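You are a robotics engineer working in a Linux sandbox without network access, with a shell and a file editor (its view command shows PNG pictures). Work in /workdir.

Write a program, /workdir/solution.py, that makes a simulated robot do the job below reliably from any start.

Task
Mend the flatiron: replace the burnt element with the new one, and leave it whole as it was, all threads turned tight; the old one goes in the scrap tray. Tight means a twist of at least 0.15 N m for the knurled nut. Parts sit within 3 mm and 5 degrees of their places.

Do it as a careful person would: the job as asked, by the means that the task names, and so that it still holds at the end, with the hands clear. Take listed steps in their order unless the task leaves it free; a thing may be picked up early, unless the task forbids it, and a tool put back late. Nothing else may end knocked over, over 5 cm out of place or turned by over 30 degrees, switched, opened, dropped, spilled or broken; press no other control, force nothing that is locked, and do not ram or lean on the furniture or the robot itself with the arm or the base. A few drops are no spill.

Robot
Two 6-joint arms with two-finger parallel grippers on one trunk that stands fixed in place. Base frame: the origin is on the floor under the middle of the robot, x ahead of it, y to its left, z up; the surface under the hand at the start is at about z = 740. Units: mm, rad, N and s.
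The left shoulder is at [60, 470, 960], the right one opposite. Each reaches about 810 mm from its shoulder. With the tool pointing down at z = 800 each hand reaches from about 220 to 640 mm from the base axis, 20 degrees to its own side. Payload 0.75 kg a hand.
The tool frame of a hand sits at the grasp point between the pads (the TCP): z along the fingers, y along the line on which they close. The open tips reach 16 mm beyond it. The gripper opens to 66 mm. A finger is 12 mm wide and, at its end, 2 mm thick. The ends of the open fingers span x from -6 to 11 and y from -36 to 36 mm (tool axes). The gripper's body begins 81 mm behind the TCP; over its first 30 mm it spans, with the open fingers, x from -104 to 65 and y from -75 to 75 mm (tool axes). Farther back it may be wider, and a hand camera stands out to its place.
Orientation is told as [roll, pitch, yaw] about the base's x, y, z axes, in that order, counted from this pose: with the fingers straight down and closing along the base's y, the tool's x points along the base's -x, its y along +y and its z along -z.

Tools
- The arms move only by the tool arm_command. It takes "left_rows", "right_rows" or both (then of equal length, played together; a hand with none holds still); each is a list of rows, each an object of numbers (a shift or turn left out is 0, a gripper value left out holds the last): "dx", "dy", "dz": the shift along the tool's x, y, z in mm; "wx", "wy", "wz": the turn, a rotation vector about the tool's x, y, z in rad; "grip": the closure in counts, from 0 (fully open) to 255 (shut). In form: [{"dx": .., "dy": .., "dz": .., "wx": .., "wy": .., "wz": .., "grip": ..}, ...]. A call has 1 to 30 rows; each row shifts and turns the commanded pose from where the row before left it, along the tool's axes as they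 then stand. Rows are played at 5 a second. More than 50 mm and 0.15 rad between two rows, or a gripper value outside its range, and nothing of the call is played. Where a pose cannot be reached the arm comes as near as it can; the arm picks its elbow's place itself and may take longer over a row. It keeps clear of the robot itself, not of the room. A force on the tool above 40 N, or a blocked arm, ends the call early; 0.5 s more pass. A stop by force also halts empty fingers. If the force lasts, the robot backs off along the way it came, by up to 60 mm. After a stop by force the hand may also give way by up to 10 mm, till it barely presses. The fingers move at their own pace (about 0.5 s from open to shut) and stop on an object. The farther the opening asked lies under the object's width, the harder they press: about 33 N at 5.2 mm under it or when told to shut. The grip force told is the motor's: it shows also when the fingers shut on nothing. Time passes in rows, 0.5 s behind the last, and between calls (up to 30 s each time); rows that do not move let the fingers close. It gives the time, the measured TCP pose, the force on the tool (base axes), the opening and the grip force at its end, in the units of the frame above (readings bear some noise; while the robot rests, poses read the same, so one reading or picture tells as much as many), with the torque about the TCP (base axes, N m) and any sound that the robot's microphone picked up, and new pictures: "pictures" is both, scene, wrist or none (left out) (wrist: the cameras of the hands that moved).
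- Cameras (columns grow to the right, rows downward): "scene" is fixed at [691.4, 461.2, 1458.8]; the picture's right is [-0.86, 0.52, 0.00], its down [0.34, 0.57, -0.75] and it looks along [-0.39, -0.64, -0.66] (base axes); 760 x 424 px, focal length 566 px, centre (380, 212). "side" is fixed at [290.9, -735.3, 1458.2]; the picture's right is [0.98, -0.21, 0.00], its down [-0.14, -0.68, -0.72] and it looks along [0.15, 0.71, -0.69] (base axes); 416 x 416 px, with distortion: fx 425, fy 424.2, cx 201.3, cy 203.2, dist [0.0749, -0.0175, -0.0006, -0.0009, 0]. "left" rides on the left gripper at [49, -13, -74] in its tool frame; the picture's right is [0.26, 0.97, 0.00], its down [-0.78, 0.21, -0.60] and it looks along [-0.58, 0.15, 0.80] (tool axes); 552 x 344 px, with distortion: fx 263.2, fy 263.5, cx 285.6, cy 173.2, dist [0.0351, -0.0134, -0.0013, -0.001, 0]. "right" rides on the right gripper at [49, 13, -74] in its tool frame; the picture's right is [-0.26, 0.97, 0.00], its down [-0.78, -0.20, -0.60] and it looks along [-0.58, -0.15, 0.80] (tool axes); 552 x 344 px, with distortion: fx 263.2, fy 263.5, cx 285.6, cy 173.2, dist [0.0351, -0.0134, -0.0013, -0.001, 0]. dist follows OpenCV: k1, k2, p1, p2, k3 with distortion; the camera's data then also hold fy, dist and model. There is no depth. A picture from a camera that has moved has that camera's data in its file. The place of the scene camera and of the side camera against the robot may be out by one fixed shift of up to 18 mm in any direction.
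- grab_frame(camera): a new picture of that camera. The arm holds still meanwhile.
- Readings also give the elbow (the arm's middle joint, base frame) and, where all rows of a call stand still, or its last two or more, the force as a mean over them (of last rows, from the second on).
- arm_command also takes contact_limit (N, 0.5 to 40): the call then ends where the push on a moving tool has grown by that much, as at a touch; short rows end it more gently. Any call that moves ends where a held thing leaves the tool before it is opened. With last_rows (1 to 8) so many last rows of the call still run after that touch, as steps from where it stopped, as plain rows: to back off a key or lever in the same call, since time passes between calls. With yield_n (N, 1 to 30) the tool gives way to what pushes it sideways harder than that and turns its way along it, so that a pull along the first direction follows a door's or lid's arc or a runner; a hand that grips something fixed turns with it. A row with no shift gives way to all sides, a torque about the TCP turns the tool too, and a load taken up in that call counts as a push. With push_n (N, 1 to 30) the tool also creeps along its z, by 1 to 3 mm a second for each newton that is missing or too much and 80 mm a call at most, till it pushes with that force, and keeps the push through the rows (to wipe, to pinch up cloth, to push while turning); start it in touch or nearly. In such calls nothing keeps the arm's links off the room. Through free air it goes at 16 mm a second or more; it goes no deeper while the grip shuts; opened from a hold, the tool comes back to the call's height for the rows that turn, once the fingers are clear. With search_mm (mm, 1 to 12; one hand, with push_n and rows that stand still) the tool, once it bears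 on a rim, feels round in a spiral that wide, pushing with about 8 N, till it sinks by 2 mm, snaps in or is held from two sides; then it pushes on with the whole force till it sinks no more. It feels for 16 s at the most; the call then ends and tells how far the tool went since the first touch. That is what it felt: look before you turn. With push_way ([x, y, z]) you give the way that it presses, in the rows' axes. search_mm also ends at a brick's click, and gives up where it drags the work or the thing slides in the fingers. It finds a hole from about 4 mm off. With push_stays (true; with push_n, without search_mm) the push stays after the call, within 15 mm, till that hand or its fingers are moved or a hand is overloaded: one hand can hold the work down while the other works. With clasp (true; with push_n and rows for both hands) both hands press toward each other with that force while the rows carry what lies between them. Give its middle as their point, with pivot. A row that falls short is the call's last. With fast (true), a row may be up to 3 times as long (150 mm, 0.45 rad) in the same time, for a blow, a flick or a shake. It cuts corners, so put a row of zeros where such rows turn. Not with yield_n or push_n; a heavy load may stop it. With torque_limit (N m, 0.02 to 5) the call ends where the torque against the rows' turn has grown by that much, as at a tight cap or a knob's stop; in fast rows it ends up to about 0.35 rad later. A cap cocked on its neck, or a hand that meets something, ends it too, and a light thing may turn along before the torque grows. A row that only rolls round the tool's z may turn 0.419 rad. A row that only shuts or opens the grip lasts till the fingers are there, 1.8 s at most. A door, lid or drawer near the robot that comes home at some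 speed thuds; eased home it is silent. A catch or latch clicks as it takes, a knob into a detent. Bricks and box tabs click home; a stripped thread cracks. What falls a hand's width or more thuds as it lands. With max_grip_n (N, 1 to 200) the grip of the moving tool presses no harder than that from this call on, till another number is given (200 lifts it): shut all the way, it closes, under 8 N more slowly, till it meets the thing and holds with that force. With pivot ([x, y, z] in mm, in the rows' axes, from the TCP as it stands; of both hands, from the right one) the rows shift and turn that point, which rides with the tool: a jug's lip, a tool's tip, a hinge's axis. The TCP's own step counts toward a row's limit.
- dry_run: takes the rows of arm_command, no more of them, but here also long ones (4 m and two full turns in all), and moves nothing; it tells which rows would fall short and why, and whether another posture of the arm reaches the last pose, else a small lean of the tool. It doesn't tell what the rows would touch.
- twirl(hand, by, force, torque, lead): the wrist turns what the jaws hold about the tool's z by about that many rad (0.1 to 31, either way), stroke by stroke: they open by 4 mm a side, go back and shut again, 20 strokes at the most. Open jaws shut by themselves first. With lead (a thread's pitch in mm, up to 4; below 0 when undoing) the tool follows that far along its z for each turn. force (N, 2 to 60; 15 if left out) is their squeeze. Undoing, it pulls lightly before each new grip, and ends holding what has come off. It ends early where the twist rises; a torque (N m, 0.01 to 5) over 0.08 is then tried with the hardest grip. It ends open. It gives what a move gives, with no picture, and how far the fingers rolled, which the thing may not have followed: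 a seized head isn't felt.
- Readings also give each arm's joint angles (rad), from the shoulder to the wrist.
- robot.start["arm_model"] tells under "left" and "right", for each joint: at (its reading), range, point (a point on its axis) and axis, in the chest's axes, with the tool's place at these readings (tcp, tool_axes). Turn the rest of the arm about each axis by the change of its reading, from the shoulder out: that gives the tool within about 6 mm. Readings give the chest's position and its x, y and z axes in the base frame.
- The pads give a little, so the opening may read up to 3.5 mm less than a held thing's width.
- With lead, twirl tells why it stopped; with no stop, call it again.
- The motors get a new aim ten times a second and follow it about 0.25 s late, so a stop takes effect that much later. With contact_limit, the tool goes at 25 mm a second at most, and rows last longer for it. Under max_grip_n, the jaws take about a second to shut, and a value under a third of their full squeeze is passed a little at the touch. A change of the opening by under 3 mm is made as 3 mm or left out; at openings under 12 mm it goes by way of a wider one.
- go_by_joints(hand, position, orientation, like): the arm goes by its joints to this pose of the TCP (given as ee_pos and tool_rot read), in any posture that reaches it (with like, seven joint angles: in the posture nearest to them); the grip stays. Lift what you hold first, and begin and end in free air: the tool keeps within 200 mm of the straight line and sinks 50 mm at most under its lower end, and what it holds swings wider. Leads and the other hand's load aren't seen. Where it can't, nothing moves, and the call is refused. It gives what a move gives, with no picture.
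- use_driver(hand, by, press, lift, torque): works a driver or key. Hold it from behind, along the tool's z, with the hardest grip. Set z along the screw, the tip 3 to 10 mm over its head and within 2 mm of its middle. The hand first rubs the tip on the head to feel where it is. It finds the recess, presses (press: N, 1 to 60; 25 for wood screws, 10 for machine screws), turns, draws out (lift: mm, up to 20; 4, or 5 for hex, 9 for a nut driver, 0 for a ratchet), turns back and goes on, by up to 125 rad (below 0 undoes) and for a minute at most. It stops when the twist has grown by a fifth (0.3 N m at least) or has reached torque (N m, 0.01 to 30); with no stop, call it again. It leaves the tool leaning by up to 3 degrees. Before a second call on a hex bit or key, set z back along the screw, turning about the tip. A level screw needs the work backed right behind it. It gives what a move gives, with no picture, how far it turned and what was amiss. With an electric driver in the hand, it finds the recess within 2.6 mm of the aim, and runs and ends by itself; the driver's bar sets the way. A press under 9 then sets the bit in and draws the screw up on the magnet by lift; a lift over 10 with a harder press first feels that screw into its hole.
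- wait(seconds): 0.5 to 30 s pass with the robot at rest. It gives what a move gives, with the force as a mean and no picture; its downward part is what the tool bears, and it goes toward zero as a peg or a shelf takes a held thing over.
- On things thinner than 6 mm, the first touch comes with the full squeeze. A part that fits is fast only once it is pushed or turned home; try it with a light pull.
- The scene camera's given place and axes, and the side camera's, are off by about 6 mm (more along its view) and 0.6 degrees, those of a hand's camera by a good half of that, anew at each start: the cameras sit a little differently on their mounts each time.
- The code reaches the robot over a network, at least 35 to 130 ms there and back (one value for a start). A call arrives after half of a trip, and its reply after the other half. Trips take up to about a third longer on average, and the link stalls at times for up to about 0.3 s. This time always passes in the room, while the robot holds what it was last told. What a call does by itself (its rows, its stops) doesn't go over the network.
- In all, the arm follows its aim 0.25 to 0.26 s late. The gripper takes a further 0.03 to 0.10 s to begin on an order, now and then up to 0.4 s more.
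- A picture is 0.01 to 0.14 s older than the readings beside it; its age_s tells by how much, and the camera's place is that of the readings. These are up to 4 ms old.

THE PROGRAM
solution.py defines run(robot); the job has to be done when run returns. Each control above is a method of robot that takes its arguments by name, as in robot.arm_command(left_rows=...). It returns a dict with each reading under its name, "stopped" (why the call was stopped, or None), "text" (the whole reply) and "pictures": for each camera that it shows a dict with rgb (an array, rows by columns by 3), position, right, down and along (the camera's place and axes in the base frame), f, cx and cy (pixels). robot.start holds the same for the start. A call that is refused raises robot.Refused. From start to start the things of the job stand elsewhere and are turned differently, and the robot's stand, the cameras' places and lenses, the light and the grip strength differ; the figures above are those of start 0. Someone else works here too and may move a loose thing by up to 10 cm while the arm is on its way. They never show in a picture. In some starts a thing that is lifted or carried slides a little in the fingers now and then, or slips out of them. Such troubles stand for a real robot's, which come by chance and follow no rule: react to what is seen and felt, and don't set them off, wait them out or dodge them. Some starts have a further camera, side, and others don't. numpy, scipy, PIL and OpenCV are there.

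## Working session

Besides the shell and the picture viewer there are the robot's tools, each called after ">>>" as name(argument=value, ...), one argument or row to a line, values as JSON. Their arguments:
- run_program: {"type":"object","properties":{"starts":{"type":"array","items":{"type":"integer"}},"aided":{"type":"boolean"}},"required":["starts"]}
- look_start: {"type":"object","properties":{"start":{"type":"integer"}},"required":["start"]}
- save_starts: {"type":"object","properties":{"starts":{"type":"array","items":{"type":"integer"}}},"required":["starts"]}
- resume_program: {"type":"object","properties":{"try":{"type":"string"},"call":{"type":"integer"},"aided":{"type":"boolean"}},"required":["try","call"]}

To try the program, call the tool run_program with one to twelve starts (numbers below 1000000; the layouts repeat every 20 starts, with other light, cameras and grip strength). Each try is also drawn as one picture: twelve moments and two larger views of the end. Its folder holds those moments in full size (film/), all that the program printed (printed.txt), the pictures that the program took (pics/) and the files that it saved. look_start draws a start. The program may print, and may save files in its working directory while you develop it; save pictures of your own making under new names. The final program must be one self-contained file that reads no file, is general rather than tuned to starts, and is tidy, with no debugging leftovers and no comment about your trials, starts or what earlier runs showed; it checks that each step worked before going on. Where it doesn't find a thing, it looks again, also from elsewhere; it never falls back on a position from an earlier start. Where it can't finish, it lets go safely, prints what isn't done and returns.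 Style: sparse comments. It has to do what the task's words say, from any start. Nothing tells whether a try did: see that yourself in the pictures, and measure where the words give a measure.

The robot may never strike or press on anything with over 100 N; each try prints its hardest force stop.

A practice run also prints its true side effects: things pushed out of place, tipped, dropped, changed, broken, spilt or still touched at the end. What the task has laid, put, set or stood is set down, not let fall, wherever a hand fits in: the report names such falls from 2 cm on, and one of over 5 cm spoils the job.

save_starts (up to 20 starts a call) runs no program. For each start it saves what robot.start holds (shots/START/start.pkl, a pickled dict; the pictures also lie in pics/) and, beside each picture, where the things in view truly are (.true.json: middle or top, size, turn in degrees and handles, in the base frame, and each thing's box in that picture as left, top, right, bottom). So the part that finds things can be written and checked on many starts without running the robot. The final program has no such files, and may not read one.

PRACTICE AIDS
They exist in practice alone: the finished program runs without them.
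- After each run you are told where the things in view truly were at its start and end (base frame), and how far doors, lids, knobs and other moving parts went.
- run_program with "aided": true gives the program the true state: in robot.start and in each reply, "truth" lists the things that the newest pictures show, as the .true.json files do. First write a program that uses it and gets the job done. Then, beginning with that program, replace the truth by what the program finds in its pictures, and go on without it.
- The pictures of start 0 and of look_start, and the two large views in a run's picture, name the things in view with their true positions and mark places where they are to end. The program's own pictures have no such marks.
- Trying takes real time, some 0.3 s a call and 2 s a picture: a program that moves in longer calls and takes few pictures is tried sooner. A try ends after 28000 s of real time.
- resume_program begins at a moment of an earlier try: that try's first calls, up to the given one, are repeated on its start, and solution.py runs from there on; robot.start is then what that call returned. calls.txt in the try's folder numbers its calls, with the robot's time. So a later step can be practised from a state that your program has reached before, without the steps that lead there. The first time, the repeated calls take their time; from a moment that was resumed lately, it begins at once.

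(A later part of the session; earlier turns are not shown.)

```bash
cd /workdir && ls -la . dev runs tmp | head -120
```

```text
.:
total 88
drwxr-xr-x  9 agent agent  4096 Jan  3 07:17 .
drwxr-xr-x 22 root  root   4096 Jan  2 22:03 ..
drwxr-xr-x  2 agent agent  4096 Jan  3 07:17 __pycache__
drwxr-xr-x  2 agent agent  4096 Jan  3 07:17 dev
drwxr-xr-x  2 agent agent  4096 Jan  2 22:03 pics
drwxr-xr-x 17 agent agent  4096 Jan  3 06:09 runs
drwxr-xr-x 22 agent agent  4096 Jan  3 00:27 shots
-rw-r--r--  1 agent agent 46266 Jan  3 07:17 solution.py
drwxr-xr-x  3 agent agent  4096 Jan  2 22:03 start0
drwxr-xr-x  2 agent agent  4096 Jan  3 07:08 tmp

dev:
total 176
drwxr-xr-x 2 agent agent  4096 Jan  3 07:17 .
drwxr-xr-x 9 agent agent  4096 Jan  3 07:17 ..
-rw-r--r-- 1 agent agent  4399 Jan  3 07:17 a_geom.py
-rw-r--r-- 1 agent agent  6867 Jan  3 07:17 b_arm.py
-rw-r--r-- 1 agent agent  2930 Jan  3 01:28 b_arm0.py
-rw-r--r-- 1 agent agent  1768 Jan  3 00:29 base0.py
-rw-r--r-- 1 agent agent  6985 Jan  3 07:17 c_shapes.py
-rw-r--r-- 1 agent agent 15542 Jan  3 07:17 c_vision.py
-rw-r--r-- 1 agent agent  8580 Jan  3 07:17 d_bench.py
-rw-r--r-- 1 agent agent  3160 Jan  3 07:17 devlog.py
-rw-r--r-- 1 agent agent  1477 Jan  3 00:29 e1.py
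-rw-r--r-- 1 agent agent   733 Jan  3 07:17 e10.py
-rw-r--r-- 1 agent agent   737 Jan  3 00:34 e2.py
-rw-r--r-- 1 agent agent   757 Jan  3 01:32 e3.py
-rw-r--r-- 1 agent agent   725 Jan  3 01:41 e4.py
-rw-r--r-- 1 agent agent  1559 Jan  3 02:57 e5.py
-rw-r--r-- 1 agent agent  1351 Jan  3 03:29 e6.py
-rw-r--r-- 1 agent agent  2091 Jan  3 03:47 e7.py
-rw-r--r-- 1 agent agent  1855 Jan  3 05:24 e8.py
-rw-r--r-- 1 agent agent  2440 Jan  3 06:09 e9.py
-rw-r--r-- 1 agent agent  1376 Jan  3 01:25 fing.py
-rw-r--r-- 1 agent agent  1445 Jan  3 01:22 fit.py
-rw-r--r-- 1 agent agent  2210 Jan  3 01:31 fit2.py
-rw-r--r-- 1 agent agent  2393 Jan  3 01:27 fric.py
-rw-r--r-- 1 agent agent  5427 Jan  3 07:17 h.py
-rw-r--r-- 1 agent agent   604 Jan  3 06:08 lm.py
-rwxr-xr-x 1 agent agent   221 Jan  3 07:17 mk.sh
-rw-r--r-- 1 agent agent   787 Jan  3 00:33 mont.py
-rw-r--r-- 1 agent agent  1322 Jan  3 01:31 ortho.py
-rw-r--r-- 1 agent agent   801 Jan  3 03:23 plot.py
-rw-r--r-- 1 agent agent  1768 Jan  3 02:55 prof.py
-rw-r--r-- 1 agent agent  1359 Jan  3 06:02 q.py
-rw-r--r-- 1 agent agent  5312 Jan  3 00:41 sfm.py
-rw-r--r-- 1 agent agent   281 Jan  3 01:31 t.py

runs:
total 68
drwxr-xr-x 17 agent agent 4096 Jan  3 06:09 .
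drwxr-xr-x  9 agent agent 4096 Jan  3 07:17 ..
drwxr-xr-x  4 agent agent 4096 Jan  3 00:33 002_start1
drwxr-xr-x  4 agent agent 4096 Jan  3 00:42 003_start1
drwxr-xr-x  4 agent agent 4096 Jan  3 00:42 003_start22
drwxr-xr-x  4 agent agent 4096 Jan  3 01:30 004_start1
drwxr-xr-x  4 agent agent 4096 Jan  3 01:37 005_start1
drwxr-xr-x  4 agent agent 4096 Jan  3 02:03 006_start1
drwxr-xr-x  4 agent agent 4096 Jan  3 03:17 007_start1
drwxr-xr-x  4 agent agent 4096 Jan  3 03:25 008_start1
drwxr-xr-x  4 agent agent 4096 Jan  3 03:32 009_start1
drwxr-xr-x  4 agent agent 4096 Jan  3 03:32 009_start2
drwxr-xr-x  4 agent agent 4096 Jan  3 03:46 010_start1
drwxr-xr-x  4 agent agent 4096 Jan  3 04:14 011_start1
drwxr-xr-x  4 agent agent 4096 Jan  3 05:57 012_start1
drwxr-xr-x  4 agent agent 4096 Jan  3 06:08 013_start1
drwxr-xr-x  4 agent agent 4096 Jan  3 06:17 014_start1

tmp:
total 37820
drwxr-xr-x 2 agent agent     4096 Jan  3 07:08 .
drwxr-xr-x 9 agent agent     4096 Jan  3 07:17 ..
-rw-r--r-- 1 agent agent  5300322 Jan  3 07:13 a.png
-rw-r--r-- 1 agent agent     1157 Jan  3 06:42 cal1.pkl
-rw-r--r-- 1 agent agent     1157 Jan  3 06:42 cal22.pkl
-rw-r--r-- 1 agent agent      604 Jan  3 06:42 f1
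-rw-r--r-- 1 agent agent      605 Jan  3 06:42 f2
-rw-r--r-- 1 agent agent 17813502 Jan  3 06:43 fing.pkl
-rw-r--r-- 1 agent agent  5287451 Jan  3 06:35 m.png
-rw-r--r-- 1 agent agent     1194 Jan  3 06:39 p.py
-rw-r--r-- 1 agent agent     1652 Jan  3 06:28 p2.py
-rw-r--r-- 1 agent agent     1332 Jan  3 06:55 p3.py
-rw-r--r-- 1 agent agent     1543 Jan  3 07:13 p4.py
-rw-r--r-- 1 agent agent      744 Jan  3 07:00 p5.py
-rw-r--r-- 1 agent agent  5022140 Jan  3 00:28 scenes0.png
-rw-r--r-- 1 agent agent  5180021 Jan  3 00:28 scenes1.png
-rw-r--r-- 1 agent agent      518 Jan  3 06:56 sole.pkl
-rw-r--r-- 1 agent agent    29155 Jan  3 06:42 true1.pkl
-rw-r--r-- 1 agent agent    29155 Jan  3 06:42 true22.pkl
```

```bash
cd /workdir && cat dev/a_geom.py dev/b_arm.py
```

```text
"""Replace the burnt element of a flatiron with two soft arms and their wrist cameras."""
import copy
import math

import cv2
import numpy as np
from scipy import ndimage, sparse, spatial
from scipy.spatial.transform import Rotation

DOWN = np.diag([-1.0, 1.0, -1.0])
UP = np.array([0.0, 0.0, 1.0])


class Trouble(Exception):
    """A step did not work and could not be put right."""


class Slip(Trouble):
    """A step went wrong and can be tried again."""


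# ---------------------------------------------------------------- geometry

def rot(v):
    return cv2.Rodrigues(np.asarray(v, float).reshape(3, 1))[0]


def rotvec(R):
    return Rotation.from_matrix(R[:3, :3]).as_rotvec()


def frame(p=(0, 0, 0), R=None):
    T = np.eye(4)
    T[:3, 3] = p
    if R is not None:
        T[:3, :3] = R
    return T


def flat(x, y, z, yaw):
    return frame((x, y, z), rot((0, 0, yaw)))


def inv(T):
    return frame(-T[:3, :3].T @ T[:3, 3], T[:3, :3].T)


def apply(T, pts):
    return np.asarray(pts, float) @ T[:3, :3].T + T[:3, 3]


def shifted(T, d):
    return frame(T[:3, 3] + d, T[:3, :3])


def raised(T, dz):
    return shifted(T, UP * dz)


def between(A, B, s):
    return frame(A[:3, 3] + s * (B[:3, 3] - A[:3, 3]), A[:3, :3] @ rot(s * rotvec(inv(A) @ B)))


def apart(A, B):
    """Distance and angle between two poses."""
    return np.linalg.norm(A[:3, 3] - B[:3, 3]), np.linalg.norm(rotvec(inv(A) @ B))


def yaw_of(T):
    return math.atan2(T[1, 0], T[0, 0])


def tilt_of(T):
    return math.acos(min(1.0, T[2, 2]))


def wrap(a):
    return (a + math.pi) % (2 * math.pi) - math.pi


def unit(v):
    v = np.asarray(v, float)
    return v / np.linalg.norm(v, axis=-1, keepdims=True)


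def skew(v):
    S = np.zeros(v.shape[:-1] + (3, 3))
    S[..., 0, 1], S[..., 0, 2], S[..., 1, 2] = -v[..., 2], v[..., 1], -v[..., 0]
    return S - np.swapaxes(S, -1, -2)


def twisted(T, d):
    return frame(T[:3, 3] + d[:3], rot(d[3:]) @ T[:3, :3])


def twist(T, ref):
    return np.r_[T[:3, 3] - ref[:3, 3], rotvec(T @ inv(ref))]


def hand_pose(p, heading, pitch=0.0, roll=0.0):
    """Fingers down, camera looking along heading; pitch leans the fingers that way, roll sideways."""
    return frame(p, rot((0, 0, heading)) @ rot((0, -pitch, 0)) @ rot((roll, 0, 0)) @ DOWN)


class Chain:
    """Kinematics of one arm, in the terms of its motor readings."""

    def __init__(self, start, side):
        m = start["arm_model"][side]
        chest = frame(start["chest position"], np.array(start["chest axes"], float).T)
        self.live = [j for j, a in enumerate(m["axis"]) if np.linalg.norm(a) > 0.5]
        self.axes = unit(np.array(m["axis"])[self.live]) @ chest[:3, :3].T
        self.points = apply(chest, np.array(m["point"])[self.live])
        self.at = np.array(m["at"])[self.live]
        self.range = np.array(m["range"])[self.live]
        self.tool = chest @ frame(m["tcp"], Rotation.from_matrix(np.array(m["tool_axes"]).T).as_matrix())

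    def altered(self, offsets, shoulder):
        """The same arm with its joints misread by the offsets and its shoulder shifted and turned."""
        other, pivot = copy.copy(self), frame(self.points[1])
        G = twisted(pivot, shoulder) @ inv(pivot)
        other.at, other.tool = self.at - offsets, G @ self.tool
        other.axes, other.points = self.axes @ G[:3, :3].T, apply(G, self.points)
        return other

    def links(self, q):
        T, axes, points = np.eye(4), [], []
        for a, c, d in zip(self.axes, self.points, q - self.at):
            axes.append(T[:3, :3] @ a)
            points.append(T[:3, :3] @ c + T[:3, 3])
            R = rot(a * d)
            T = T @ frame(c - R @ c, R)
        return T @ self.tool, np.array(axes), np.array(points)

    def fk(self, q):
        return self.links(q)[0]

    def ik(self, goal, q):
        """Joint angles near q that give the pose, or None."""
        q = np.array(q, float)
        for _ in range(40):
            T, axes, points = self.links(q)
            err = np.r_[goal[:3, 3] - T[:3, 3], 200 * rotvec(goal @ inv(T))]
            if np.abs(err).max() < 2e-3:
                return q
            J = np.r_[np.cross(axes, T[:3, 3] - points).T, 200 * axes.T]
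            step = np.linalg.solve(J.T @ J + np.eye(6), J.T @ err)
            q = np.clip(q + step * min(1.0, 0.5 / np.abs(step).max()), self.range[:, 0], self.range[:, 1])
        return None


# ---------------------------------------------------------------- the soft arm

class Arm:
    """One arm. Poses are corrected by its calibration; orders lead each joint through its friction."""
    BENT, STRETCHED = 0.64, 0.54
    SLACK = np.radians([0.07, 0.09, 0.1, 0.07, 0.07, 0.12])
    TRAIL = np.radians([[0.12, 1.2, 0.08, 0.25, 0.3, 0.1], [-0.12, 0.0, -0.55, 0.1, 0.1, -0.1]])
    TRAIL_SPAN = np.radians([[0.3, 1.3, 0.5, 0.8, 0.8, 0.5], [0.3, 0.6, 0.9, 0.8, 0.8, 0.5]])

    def __init__(self, robot, side):
        self.robot, self.side = robot, side
        self.chain = Chain(robot.start, side)
        self.read(robot.start)
        camera = robot.start["pictures"][side]
        axes = Rotation.from_matrix(np.array([camera[k] for k in ("right", "down", "along")]).T).as_matrix()
        self.told_mount = inv(self.told) @ frame(camera["position"], axes)
        self.expected = np.zeros(18)
        self.calibrate(self.expected)
        # How far each joint rests from its order after a move down (row 0) or up (row 1) its range.
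        self.trail = self.TRAIL.copy()
        self.order = self.q - self.trail.mean(0)
        self.aim = self.chain.fk(self.order)
        self.goal = self.pose
        self.shoulder = self.chain.points[1]
        self.outward = np.sign(self.shoulder[1])
        self.rest = hand_pose((330, 420 * self.outward, 990), -0.6 * self.outward)
        self.resting = self.chain.ik(self.rest, self.q)
        self.load = self.hold = None

    def calibrate(self, errors):
        """Errors of the six joints, of the shoulder's place and of the camera's mount."""
        self.errors = errors
        self.real = self.chain.altered(errors[:6], errors[6:12])
        self.mount = twisted(np.eye(4), errors[12:]) @ self.told_mount

    def sway(self, q, point):
        """How each of these errors shifts and turns a point that rides with the camera."""
        tool, axes, points = self.real.links(q)
        turns = lambda axes, at: np.c_[np.cross(axes, point - at), axes]
        base, hand = np.eye(3), tool[:3, :3].T
        return np.r_[turns(axes, points), np.c_[base, 0 * base], turns(base, points[1]),
                     np.c_[hand, 0 * hand], turns(hand, tool[:3, 3])].T

    def read(self, reply):
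        self.reply = reply
        get = lambda name: reply[f"{self.side}_{name}"]
        self.told = frame(get("ee_pos"), Rotation.from_euler("xyz", get("tool_rot")).as_matrix() @ DOWN)
        angles = np.array(get("joint angles"))[self.chain.live]
        q = self.chain.ik(self.told, angles)
        self.q = angles if q is None else q
        self.force, self.torque = np.array(get("force")), np.array(get("torque"))
        self.width = get("gripper_width")

    @property
    def pose(self):
        return self.real.fk(self.q)

    def bearing(self, point):
        return math.atan2(point[1] - self.shoulder[1], point[0] - self.shoulder[0])

    def reaches(self, pose, bent=BENT):
        if np.linalg.norm(pose[:3, 3] - 200 * pose[:3, 2] - self.shoulder) > 615:
            return False
        q = self.real.ik(pose, self.resting)
        return q is not None and q[2] > bent and q[1] < 1.17 and abs(q[3]) < 1.3 and q[4] > 0.3 and abs(q[5]) < 2.3

    def eased(self, pose):
        """The pose, leaned about the TCP as far as it takes to reach it."""
        axis = unit(np.cross(pose[:3, 3] - self.shoulder, UP))
        for lean in np.arange(0, 0.9, 0.03):
            leaned = twisted(pose, np.r_[0, 0, 0, axis * lean])
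            if self.reaches(leaned):
                return leaned
        return pose

    def send(self, rows, **options):
        reply = self.robot.arm_command(**{self.side + "_rows": rows}, **options)
        self.read(reply)
        if reply["stopped"]:
            self.aim, self.order, self.goal = self.told, self.q, self.pose
        return reply

    def rows(self, order):
        aim = self.chain.fk(order)
        dist, angle = apart(self.aim, aim)
        n = max(1, math.ceil(max(dist / 48, angle / 0.145)))
        aims = [between(self.aim, aim, k / n) for k in range(n + 1)]
        steps = [inv(a) @ b for a, b in zip(aims, aims[1:])]
        self.aim, self.order = aim, order
        return [dict(zip(("dx", "dy", "dz", "wx", "wy", "wz"), map(float, np.r_[s[:3, 3], rotvec(s)]))) for s in steps]

    def move(self, goal, step=30.0, turn=0.1, free=True, **options):
        """Straight move. A free one starts from the measured pose and learns the friction."""
        begin = self.pose if free else self.goal
        dist, angle = apart(begin, goal)
        n = max(1, math.ceil(max(dist / step, angle / turn)))
        q = self.real.ik(begin, self.q)
        order, way, orders = self.order, np.zeros(6), []
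        for k in range(1, n + 1):
            pose = between(begin, goal, k / n)
            want = self.real.ik(pose, q)
            if want is None or want[2] < min(self.STRETCHED, q[2] - 0.02):
                raise Trouble(f"the {self.side} arm cannot reach {np.round(pose[:3, 3])}")
            go = np.abs(want - q) > self.SLACK
            want[:3] = np.where(go[:3], want[:3], q[:3])
            T, axes, points = self.real.links(want)
            J = np.r_[np.cross(axes, T[:3, 3] - points).T[:2, 3:], 60 * axes.T[:, 3:]]
            want[3:] += np.linalg.lstsq(J, np.r_[(pose - T)[:2, 3], 60 * rotvec(pose @ inv(T))], rcond=None)[0]
            go = np.abs(want - q) > self.SLACK
            way = np.where(go, np.sign(want - q), way)
            order = np.where(go, want - np.where(way > 0, self.trail[1], self.trail[0]), order)
            q = np.where(go, want, q)
            orders.append(order)
        rows = [row for order in orders for row in self.rows(order)] + [{}]
        self.goal = goal
        for i in range(0, len(rows), 30):
            if self.send(rows[i:i + 30], **options)["stopped"]:
                return False
        if free:
            self.trail += 0.8 * np.array([way < 0, way > 0]) * (self.q - order - self.trail)
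            self.trail = np.clip(self.trail, self.TRAIL - self.TRAIL_SPAN, self.TRAIL + self.TRAIL_SPAN)
        return True

    def settle(self, goal, side=0.6, height=1.2, tries=5):
        for _ in range(tries):
            self.move(goal)
            miss = self.pose[:3, 3] - goal[:3, 3]
            if np.hypot(*miss[:2]) < side and abs(miss[2]) < height and apart(self.pose, goal)[1] < 0.012:
                break

    def roll(self, angle, rate=0.41):
        """Rows that turn the tool about its own axis."""
        n = math.ceil(abs(angle) / rate)
        self.aim = self.aim @ frame(R=rot((0, 0, angle)))
        self.order = self.chain.ik(self.aim, self.order)
        return [{"wz": angle / n}] * n

    def grip(self, width, **options):
        return self.send([jaws(width)], **options)


def jaws(width):
    return {"grip": float(np.clip(255 * (1 - width / 66), 0, 255))}
```

```bash
cd /workdir && cat dev/c_shapes.py dev/c_vision.py
```

```text
# ---------------------------------------------------------------- shapes

# How the inside of an edge differs from its outside, in the terms of View.tones.
DARK, COOL, WARM, RED, ANY = (-1, 0, 0), (0, 1, 0), (0, -1, 0), (0, 0, 1), (0, 0, 0)
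PALE, METAL = (0.7, -0.3, -0.6), (-0.3, 1, 0)


def solid(pts, shrink=0.0):
    """Outward planes of the convex hull of the points."""
    planes = spatial.ConvexHull(np.array(pts, float)).equations
    return planes[np.unique(planes.round(3), axis=0, return_index=True)[1]] + [0, 0, 0, shrink]


def box(xs, ys, zs):
    return [(x, y, z) for x in xs for y in ys for z in zs]


def oblong(x0, x1, half, z):
    return np.array([(x0, -half, z), (x1, -half, z), (x1, half, z), (x0, half, z)], float)


def circle(x, radius, z, n=16):
    a = np.arange(n) * 2 * math.pi / n
    return np.c_[x + radius * np.cos(a), radius * np.sin(a), np.full(n, z)]


def boat(heel, nose, halves, z):
    side = np.c_[[heel, -62, -22, 2, 28, 54, 80, 105, nose], halves, np.full(9, z)]
    return np.r_[side * [1, -1, 1], side[::-1]]


def level(pts, z):
    return np.asarray(pts) * [1, 1, 0] + UP * z


class Shape:
    """Edge points with their directions and tones, and convex solids that hide what lies behind them."""

    def __init__(self, outline):
        self.outline = outline
        self.points = self.along = self.out = self.tones = np.zeros((0, 3))
        self.radius = self.wall = self.limit = np.zeros(0)
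        self.solids = []

    def add(self, points, along, tone, out=None, radius=0.0, wall=0.0, limit=99.0):
        """With a radius the points are a rod's axis. Where a wall of that height faces the camera, its foot
        is the edge. The edge is sought only where the search is narrower than limit (mm)."""
        along = np.broadcast_to(unit(along), points.shape)
        out = np.cross(along, UP) if out is None else out
        self.points, self.along = np.r_[self.points, points], np.r_[self.along, along]
        self.out = np.r_[self.out, np.broadcast_to(out, points.shape)]
        self.tones = np.r_[self.tones, np.broadcast_to(tone, points.shape)]
        self.radius = np.r_[self.radius, np.full(len(points), radius)]
        self.wall = np.r_[self.wall, np.full(len(points), wall)]
        self.limit = np.r_[self.limit, np.full(len(points), limit)]

    def line(self, a, b, tone, gap=4.0, **options):
        a, b = np.array(a, float), np.array(b, float)
        n = max(1, round(np.linalg.norm(b - a) / gap))
        self.add(a + (np.arange(n)[:, None] + 0.5) / n * (b - a), b - a, tone, **options)

    def loop(self, corners, tone, gap=4.0, **options):
        for a, b in zip(corners, np.roll(corners, -1, 0)):
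            self.line(a, b, tone, gap, **options)

    def ring(self, x, radius, z, tone, n=16, **options):
        self.add(circle(x, radius, z, n), np.cross(UP, circle(0, 1, 0, n)), tone, **options)

    def rod(self, a, b, radius, tone, gap=3.0, **options):
        for side in (radius, -radius):
            self.line(a, b, tone, gap, radius=side, **options)

    def block(self, pts, low, high):
        self.solids.append(solid(np.r_[level(pts, low), level(pts, high)], 0.6))


# The parts of the iron: x runs to the nose from midway between the studs, z up from the part's foot.
STUDS, STUD_TOP, KNOB = (77.4, -77.4), 55.0, -39.3


def sole_shape():
    s = Shape(boat(-101.5, 130, [47.3, 52.2, 53.6, 51.9, 47.4, 40.2, 30, 16.8, 1.1], 9))
    s.loop(s.outline, COOL)
    for x in STUDS:
        s.rod((x, 0, 20), (x, 0, 42), 2.65, ANY, limit=3)
        s.rod((x, 0, 43), (x, 0, 53), 2.85, ANY, 2, limit=3)
        s.block(circle(x, 2.8, 0, 6), 10, STUD_TOP)
    s.block(s.outline, 0, 9)
    return s


def element_shape(new):
    s = Shape(boat(-93.5, 113.4, [40.2, 43.5, 44.9, 43.4, 39, 31.5, 21, 8, 3.2], 2))
    s.loop(s.outline, PALE if new else DARK, 3, wall=1.5)
    s.ring(KNOB, 8.9, 21, COOL if new else ANY, 20, wall=19, limit=99 if new else 3)
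    for x in STUDS:
        s.ring(x, 3.3, 2, DARK if new else ANY, 12, limit=3)
    for x in np.arange(-88.5, 70, 5):
        for side in (1, -1):
            for end in (1, -1):
                s.line((x + 1.1 * end, 14 * side, 2), (x + 1.1 * end, (28 - x / 8) * side, 2), METAL if new else DARK,
                       15, out=(end, 0, 0), limit=1.6)
    s.block(s.outline, 0, 2)
    s.block(circle(KNOB, 8.5, 0, 8), 2, 21)
    return s


def plate_shape():
    s = Shape(boat(-94.2, 115, [41, 44.4, 45.8, 44.3, 39.7, 32.2, 21.6, 8.7, 2.8], 6))
    s.loop(s.outline, DARK, 3, wall=5)
    s.ring(KNOB, 10, 6, ANY, limit=2)
    for x in STUDS:
        s.ring(x, 3.6, 6, DARK, 12, limit=3)
    s.loop(oblong(-22.5, 27, 5.7, 21), ANY, limit=2)
    s.block(s.outline, 0, 6)
    s.block(oblong(-22.5, 27, 5.7, 0), 6, 21)
    return s


def cover_shape():
    s = Shape(boat(-96.4, 118.8, [43, 46.8, 48.2, 46.6, 42, 34.7, 24.3, 11.2, 3], 31))
    s.loop(s.outline, COOL, 3)
    s.loop(oblong(-51.7, 51.7, 13.6, 35), DARK, wall=3)
    s.rod((-26, 0, 75), (26, 0, 75), 8.6, DARK, 5)
    s.solids.append(solid(np.r_[s.outline, level(s.outline, -3) * (1.12, 1.18, 1)], 0.6))
    s.block(oblong(-48, 48, 8, 0), 68, 83)
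    for x in (-42, 42):
        s.block(circle(x, 10, 0, 8), 36, 76)
    return s


def nut_shape():
    s = Shape(circle(0, 10.9, 15.7, 8))
    s.ring(0, 10.9, 15.7, WARM, 24, wall=11.5)
    s.ring(0, 3.3, 15.2, DARK, 16, limit=5)
    s.block(s.outline, 4, 15.7)
    return s


def board_shape():
    s = Shape(oblong(-310, 310, 145, 0))
    s.loop(s.outline, WARM, 8)
    return s


def tray_shape():
    s = Shape(oblong(-123.5, 123.5, 61.5, 21))
    s.loop(s.outline, RED, 6, wall=15)
    for a, b in zip(s.outline, np.roll(s.outline, -1, 0)):
        s.block([a, b, a * (0.96, 0.92, 1), b * (0.96, 0.92, 1)], 0, 21)
    return s


def fingertips_shape():
    s = Shape(None)
    for side in (1, -1):
        for a, b, out, gap in (((-1.8, 33, 16), (7.2, 33, 16), (0, 0, 1), 0.9),
                               ((-13.3, 36.2, -15), (-1.8, 33, 16), (-1, 0, 0), 3.3),
                               ((7.2, 37.7, 16), (13.4, 51.3, -15), (0, side, 0), 3.3)):
            s.line(np.multiply(a, (1, side, 1)), np.multiply(b, (1, side, 1)), DARK, gap, out=out)
    return s


def hand_points(width):
    """Points on the outside of a hand, in its tool frame."""
    w = width / 2
    fingers = [box((x0, x1), (-w - y, -w, w, w + y), (z,))
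               for x0, x1, y, z in ((-3, 9, 3, 16), (-8, 11, 10, 0), (-13, 14, 18, -15), (-17, 19, 32, -35))]
    palm = box(np.linspace(-104, 65, 7), np.linspace(-75, 75, 6), (-81, -110, -140))
    return np.concatenate(fingers + [box((-20, 22), (-75, -50, -25, 25, 50, 75), (-55,)), palm,
                                     box((35, 70), (-30, 0, 30), (-68,))])


FINGER = [solid(box((-3, 9), (-0.5, 4), (17,)) + box((-14, 15), (2, 20), (-15,)) + box((-20, 20), (2, 46), (-50,))),
          solid(box((-20, 22), (5, 60), (-38, -80)))]
PALM = solid(box((-104, 65), (-75, 75), (-70, -260)))


# ---------------------------------------------------------------- pictures

class View:
    """A wrist picture, its camera pose, and where both hands were."""

    def __init__(self, arm, picture, hands):
        self.arm, self.q, self.nudge = arm, arm.q, np.zeros(6)
        self.hands = [(hand, hand.q, hand.width) for hand in hands]
        self.rgb = picture["rgb"]
        self.focal = np.array([picture["f"], picture.get("fy", picture["f"])])
        self.centre = np.array([picture["cx"], picture["cy"]]) - 0.5
        self.dist = np.array(picture.get("dist", np.zeros(5)), float)
        self.size = np.array(self.rgb.shape[1::-1])
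        # Brightness, blue against red, and red against green; the last two ignore shadows.
        r, g, b = np.moveaxis(cv2.GaussianBlur(self.rgb.astype(np.float32), (0, 0), 0.7) + 12, 2, 0)
        total = r + g + b
        self.tones = np.dstack([np.sqrt(total / 191), 3 * (b - r) / total, 3 * (r - g) / total])

    @property
    def pose(self):
        return twisted(self.arm.real.fk(self.q) @ self.arm.mount, self.nudge)

    def project(self, pts):
        """Pixels of the points, how they change with the points, and which are in the picture."""
        T = self.pose
        p = (pts - T[:3, 3]) @ T[:3, :3]
        z = np.maximum(p[:, 2:], 5.0)
        n = p[:, :2] / z
        r2 = np.minimum((n ** 2).sum(1, keepdims=True), 2.0)
        k1, k2, p1, p2 = self.dist[:4]
        gain = 1 + k1 * r2 + k2 * r2 ** 2
        uv = (n * (gain + 2 * (n @ [p2, p1])[:, None]) + r2 * [p2, p1]) * self.focal + self.centre
        J = np.concatenate([np.broadcast_to(np.eye(2), (len(n), 2, 2)), -n[:, :, None]], 2)
        J = J * (gain * self.focal / z)[:, :, None] @ T[:3, :3].T
        return uv, J, (p[:, 2] > 20) & (uv > 3).all(1) & (uv < self.size - 4).all(1)

    def rays(self, uv):
        K = np.array([[self.focal[0], 0, self.centre[0]], [0, self.focal[1], self.centre[1]], [0, 0, 1]])
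        n = cv2.undistortPoints(np.asarray(uv, float).reshape(-1, 1, 2), K, self.dist).reshape(-1, 2)
        return unit(np.c_[n, np.ones(len(n))]) @ self.pose[:3, :3].T

    def clear(self, pts, things=()):
        """Which points neither the hands nor the things hide."""
        solids = [(thing.pose, planes) for thing in things for planes in thing.shape.solids]
        for hand, q, width in self.hands:
            tool = hand.real.fk(q)
            for side in (1, -1):
                finger = tool @ np.diag([1, side, 1, 1]) @ frame((0, width / 2, 0))
                solids += [(finger, planes) for planes in FINGER]
            if hand is not self.arm:
                solids.append((tool, PALM))
        eye, free = self.pose[:3, 3], np.ones(len(pts), bool)
        for T, planes in solids:
            normals = planes[:, :3] @ T[:3, :3].T
            out = normals @ (eye - T[:3, 3]) + planes[:, 3]
            slope = (pts - eye) @ normals.T
            t = -out / np.where(np.abs(slope) < 1e-9, 1e-9, slope)
            enter, leave = np.where(slope < 0, t, 0).max(1), np.where(slope < 0, 1, t).min(1)
            free &= enter >= np.minimum(leave, 1)
        return free

    def sample(self, uv):
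        uv = uv.astype(np.float32)
        return cv2.remap(self.tones, uv[..., 0], uv[..., 1], cv2.INTER_LINEAR, borderMode=cv2.BORDER_REPLICATE)

    def edges(self, thing, things, reach):
        """For the visible edge points of a thing: their step in tone across the edge, every half pixel."""
        shape, T = thing.shape, thing.pose
        pts, along, out = apply(T, shape.points), shape.along @ T[:3, :3].T, shape.out @ T[:3, :3].T
        sight = pts - self.pose[:3, 3]
        aside = shape.radius[:, None] * unit(np.cross(along, sight) + 1e-9)
        down = np.outer(shape.wall * ((sight * out).sum(1) < 0), -T[:3, 2])
        pts, out = pts + aside + down, np.where(aside.any(1, keepdims=True), aside, out)
        uv, J, ok = self.project(pts)
        ok &= self.clear(pts, things) & (shape.limit * np.linalg.norm(J[:, 0], axis=1) > reach)
        index = np.flatnonzero(ok)
        if len(index) == 0:
            return None
        pts, uv, J, tone = pts[ok], uv[ok], J[ok], shape.tones[ok]
        along, out = (np.einsum("nij,nj->ni", J, v[ok]) for v in (along, out))
        along = unit(along)
        normal = along[:, ::-1] * [1, -1]
        normal *= np.where((normal * out).sum(1, keepdims=True) < 0, -1, 1)
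        steps = np.arange(-2 * reach - 2, 2 * reach + 3) / 2
        line = uv[:, None] + steps[:, None] * normal[:, None]
        profile = sum(self.sample(line + k * along[:, None]) for k in (-1, 0, 1)) / 3
        step = profile[:, :-2] - profile[:, 2:]
        signed = np.einsum("nsc,nc->ns", step, tone)
        response = np.where(tone.any(1, keepdims=True), signed, np.linalg.norm(step, axis=2))
        return index, pts, np.einsum("ni,nij->nj", normal, J), steps[1:-1], response

    def match(self, thing, things, reach):
        """Edge points, their pixel shift per mm, the way to the edge found nearby, and its weight."""
        found = self.edges(thing, things, reach)
        if found is None:
            return np.zeros(0, int), np.zeros((0, 3)), np.zeros((0, 3)), np.zeros(0), np.zeros(0)
        index, pts, gain, steps, response = found
        left, mid, right = response[:, :-2], response[:, 1:-1], response[:, 2:]
        strength = np.maximum(mid - 0.012, 0)
        strength = strength / (strength + 0.04) * ((mid >= left) & (mid > right))
        best = np.arange(len(mid)), (strength * np.exp(-2 * (steps[1:-1] / reach) ** 2)).argmax(1)
        bend = np.maximum(2 * mid - left - right, 1e-6)[best]
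        miss = steps[1:-1][best[1]] + np.clip((right - left)[best] / bend, -1, 1) / 4
        return index, pts, gain, miss, strength[best]


class Thing:
    """A shape at a pose; spread says how far (mm, rad) a fit may take it from where it was expected."""

    def __init__(self, name, shape, pose=None):
        self.name, self.shape, self.pose = name, shape, pose
        self.score = self.seen = 0


def lever(gain, pts, T):
    return np.concatenate([gain, np.cross(pts - T[:3, 3], gain)], -1)


def spread(side, height, tilt, yaw):
    return np.r_[side, side, height, np.radians([tilt, tilt, yaw])]


VIEW_SPREAD, STEADY = spread(0.35, 0.35, 0.08, 0.08), 0.01
ARM_SPREAD = np.r_[np.radians([1.2, 1.2, 1.2, 3, 3, 4]), spread(5, 3, 0.5, 0.5), spread(0.3, 0.3, 0.35, 0.35)]


def adjust(views, free, scene=(), reaches=(6, 4, 3, 2, 2, 1.5, 1.5), marks=None, arms=(), loose=1.0):
    """Fits the things in free (thing: spread) and the cameras to the pictures, and with arms their errors too."""
    things, scene = list(free), list({*scene, *free})
    nv, size = len(views), 6 * (len(views) + len(free))
    priors = [thing.pose for thing in things]
    sigma = np.concatenate([np.outer(np.broadcast_to(loose, nv), VIEW_SPREAD).ravel()] + [free[t] for t in things]
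                           + [ARM_SPREAD] * len(arms))
    for reach in reaches:
        H, g = np.zeros((size, size)), np.zeros(size)
        poses = [view.pose for view in views]
        for k, thing in enumerate(things):
            hits = thing.seen = 0
            for i, view in enumerate(views):
                _, pts, gain, miss, weight = view.match(thing, scene, reach)
                hits += ((weight > 0.15) & (np.abs(miss) < 0.9)).sum()
                thing.seen += len(pts)
                weight = weight / (1 + (miss / (0.3 * reach)) ** 2) ** 2 / max(0.6, 0.3 * reach) ** 2
                J = np.c_[-lever(gain, pts, poses[i]), lever(gain, pts, thing.pose)]
                cols = np.r_[6 * i:6 * i + 6, 6 * (nv + k):6 * (nv + k) + 6]
                H[np.ix_(cols, cols)] += J.T * weight @ J
                g[cols] += J.T @ (weight * miss)
            thing.score = hits / max(thing.seen, 1)
        if marks:
            marks.add(H, g, views, reach)
        B = np.eye(size, len(sigma))
        for i, (view, T) in enumerate(zip(views, poses)):
            if view.arm in arms:
                at = size + 18 * arms.index(view.arm)
                B[6 * i:6 * i + 6, at:at + 18] = view.arm.sway(view.q, T[:3, 3])
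        now = np.concatenate([view.nudge for view in views]
                             + [twist(t.pose, p) for t, p in zip(things, priors)]
                             + [arm.errors - arm.expected for arm in arms])
        d = np.linalg.solve(B.T @ H @ B + np.diag(sigma ** -2), B.T @ g - now / sigma ** 2)
        for i, view in enumerate(views):
            view.nudge = view.nudge + d[6 * i:6 * i + 6]
        for k, thing in enumerate(things):
            thing.pose = twisted(thing.pose, d[6 * (nv + k):6 * (nv + k) + 6])
        for arm, e in zip(arms, d[size:].reshape(-1, 18)):
            arm.calibrate(arm.errors + e)
        if marks:
            marks.follow((B @ d)[:6 * nv])


class Marks:
    """Spots of texture that several pictures share."""

    def __init__(self, views):
        sift, found = cv2.SIFT_create(nfeatures=1000, contrastThreshold=0.012), []
        for view in views:
            keys, text = sift.detectAndCompute(cv2.cvtColor(view.rgb, cv2.COLOR_RGB2GRAY), None)
            if len(keys) < 8:
                found.append((np.zeros((0, 2)), np.zeros((0, 3)), np.zeros((0, 128))))
                continue
            uv = np.array([key.pt for key in keys]) - 0.25
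            rays = view.rays(uv)
            ok = view.clear(view.pose[:3, 3] + 500 * rays)
            found.append((uv[ok], rays[ok], np.sqrt(text / text.sum(1, keepdims=True))[ok]))
        first = np.cumsum([0] + [len(f[0]) for f in found])
        links = [first[[i, j]] + pair for i in range(len(views)) for j in range(i)
                 for pair in self.pairs(views[i], views[j], found[i], found[j])]
        if len(links) < 60:
            raise Trouble("the pictures share too little texture to calibrate the arms")
        graph = sparse.coo_matrix((np.ones(len(links)), np.array(links).T), (first[-1],) * 2)
        track = sparse.csgraph.connected_components(graph, directed=False)[1]
        owner = np.repeat(np.arange(len(views)), np.diff(first))
        uv, rays = (np.concatenate([f[k] for f in found]) for k in (0, 1))
        eyes = np.array([view.pose[:3, 3] for view in views])[owner]
        seen, points = [], []
        for label in np.flatnonzero(np.bincount(track) > 1):
            k = np.flatnonzero(track == label)
            across = np.eye(3) - rays[k, :, None] * rays[k, None]
            if len(set(owner[k])) == len(k) and np.linalg.eigvalsh(across.mean(0))[0] > 0.004:
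                point = np.linalg.solve(across.sum(0), np.einsum("nij,nj->i", across, eyes[k]))
                if ((point - eyes[k]) * rays[k]).sum(1).min() > 60:
                    seen += [(owner[m], len(points), m) for m in k]
                    points.append(point)
        self.view, self.point, keep = np.array(seen).T
        self.uv, self.points = uv[keep], np.array(points)

    @staticmethod
    def pairs(a, b, found_a, found_b):
        (_, rays_a, text_a), (_, rays_b, text_b) = found_a, found_b
        if min(len(rays_a), len(rays_b)) < 12:
            return []
        A, B = a.pose, b.pose
        gap = np.sqrt(np.maximum(2 - 2 * text_a @ text_b.T, 0))
        j, two = gap.argmin(1), np.partition(gap, 1, axis=1)
        i = np.flatnonzero((two[:, 0] < 0.8 * two[:, 1]) & (gap.argmin(0)[j] == np.arange(len(j))))
        across = np.cross(rays_a[i], rays_b[j[i]])
        i = i[np.abs(across @ (A - B)[:3, 3]) < 60 * np.linalg.norm(across, axis=1)]
        if len(i) < 12:
            return []
        p, q = rays_a[i] @ A[:3, :3], rays_b[j[i]] @ B[:3, :3]
        good = cv2.findEssentialMat(p[:, :2] / p[:, 2:], q[:, :2] / q[:, 2:], np.eye(3), cv2.RANSAC, 0.999, 0.004)[1]
        i = i[good.ravel() > 0] if good is not None else i[:0]
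        return np.c_[i, j[i]] if len(i) >= 10 else []

    def add(self, H, g, views, reach):
        """Adds what the marks say about the cameras, with the marks themselves solved for."""
        n, size = len(self.points), 6 * len(views)
        own, pull, mixed = np.tile(1e-5 * np.eye(3), (n, 1, 1)), np.zeros((n, 3)), np.zeros((n, 3, size))
        errors = []
        for i, view in enumerate(views):
            rows = self.view == i
            k, cols = self.point[rows], slice(6 * i, 6 * i + 6)
            uv, J, _ = view.project(self.points[k])
            miss = self.uv[rows] - uv
            errors.append(np.linalg.norm(miss, axis=1))
            weight = (1 / (1 + (errors[-1] / (0.5 * reach)) ** 2) / max(0.6, 0.1 * reach) ** 2)[:, None, None]
            C = -lever(J, self.points[k, None], view.pose)
            H[cols, cols] += np.einsum("nai,naj->ij", weight * C, C)
            g[cols] += np.einsum("nai,na->i", weight * C, miss)
            own[k] += np.einsum("nai,naj->nij", weight * J, J)
            pull[k] += np.einsum("nai,na->ni", weight * J, miss)
            mixed[k, :, cols] = np.einsum("nai,naj->nij", weight * J, C)
        self.error = np.median(np.concatenate(errors))
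        self.drift, self.give = np.linalg.solve(own, pull[..., None])[..., 0], np.linalg.solve(own, mixed)
        H[:size, :size] -= mixed.reshape(-1, size).T @ self.give.reshape(-1, size)
        g[:size] -= mixed.reshape(-1, size).T @ self.drift.ravel()

    def follow(self, moves):
        self.points = self.points + self.drift - self.give @ moves


def candidates(views, shape, foot, centre, radius, yaws, count=3):
    """Level poses within radius of centre at which the pictures show the shape's outline, best first."""
    top, size = shape.outline[0, 2], np.linalg.norm(shape.outline[:, :2], axis=1).max()
    cell = 1.0 if size < 30 else 2.0 if size < 200 else 3.0
    use = (np.abs(shape.points[:, 2] - top) < 4.5) & (shape.limit > 4) & shape.tones.any(1)
    half, n = math.ceil(size / cell) + 1, math.ceil(radius / cell)
    axis = np.arange(-n - half, n + half + 1) * cell
    grid = np.stack(np.meshgrid(centre[0] + axis, centre[1] + axis, [foot + top], indexing="ij"), -1).reshape(-1, 3)
    tones = np.unique(shape.tones[use], axis=0)
    field, weight = np.zeros((len(tones), len(axis), len(axis), 2), np.float32), 0.5
    for view in views:
        uv, _, ok = view.project(grid)
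        ok[ok] = view.clear(grid[ok])
        ok = ndimage.binary_erosion(ok.reshape(len(axis), -1), iterations=3)
        plan = cv2.GaussianBlur(view.sample(uv.reshape(len(axis), -1, 2)), (0, 0), 0.9)
        for f, tone in zip(field, tones):
            slope = np.stack(np.gradient(plan @ tone), -1)
            f -= slope / (np.linalg.norm(slope, axis=2, keepdims=True) + 0.025) * ok[..., None]
        weight = weight + ok[..., None]
    field /= weight
    scores = np.zeros((len(yaws), 2 * n + 1, 2 * n + 1), np.float32)
    for score, yaw in zip(scores, yaws):
        R = rot((0, 0, yaw))
        for f, tone in zip(field, tones):
            k = use & (shape.tones == tone).all(1)
            template = np.zeros((2 * half + 1, 2 * half + 1, 2), np.float32)
            cells = np.round(shape.points[k] @ R[:2].T / cell).astype(int) + half
            np.add.at(template, tuple(cells.T), shape.out[k] @ R[:2].T)
            score += cv2.matchTemplate(f, template, cv2.TM_CCORR)
    best, poses = scores.max(0), []
    for _ in range(count):
        i, j = np.unravel_index(best.argmax(), best.shape)
        yaw = yaws[scores[:, i, j].argmax()]
        poses.append(flat(centre[0] + (i - n) * cell, centre[1] + (j - n) * cell, foot, yaw))
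        best[max(0, i - 6):i + 7, max(0, j - 6):j + 7] = -np.inf
    return poses
```

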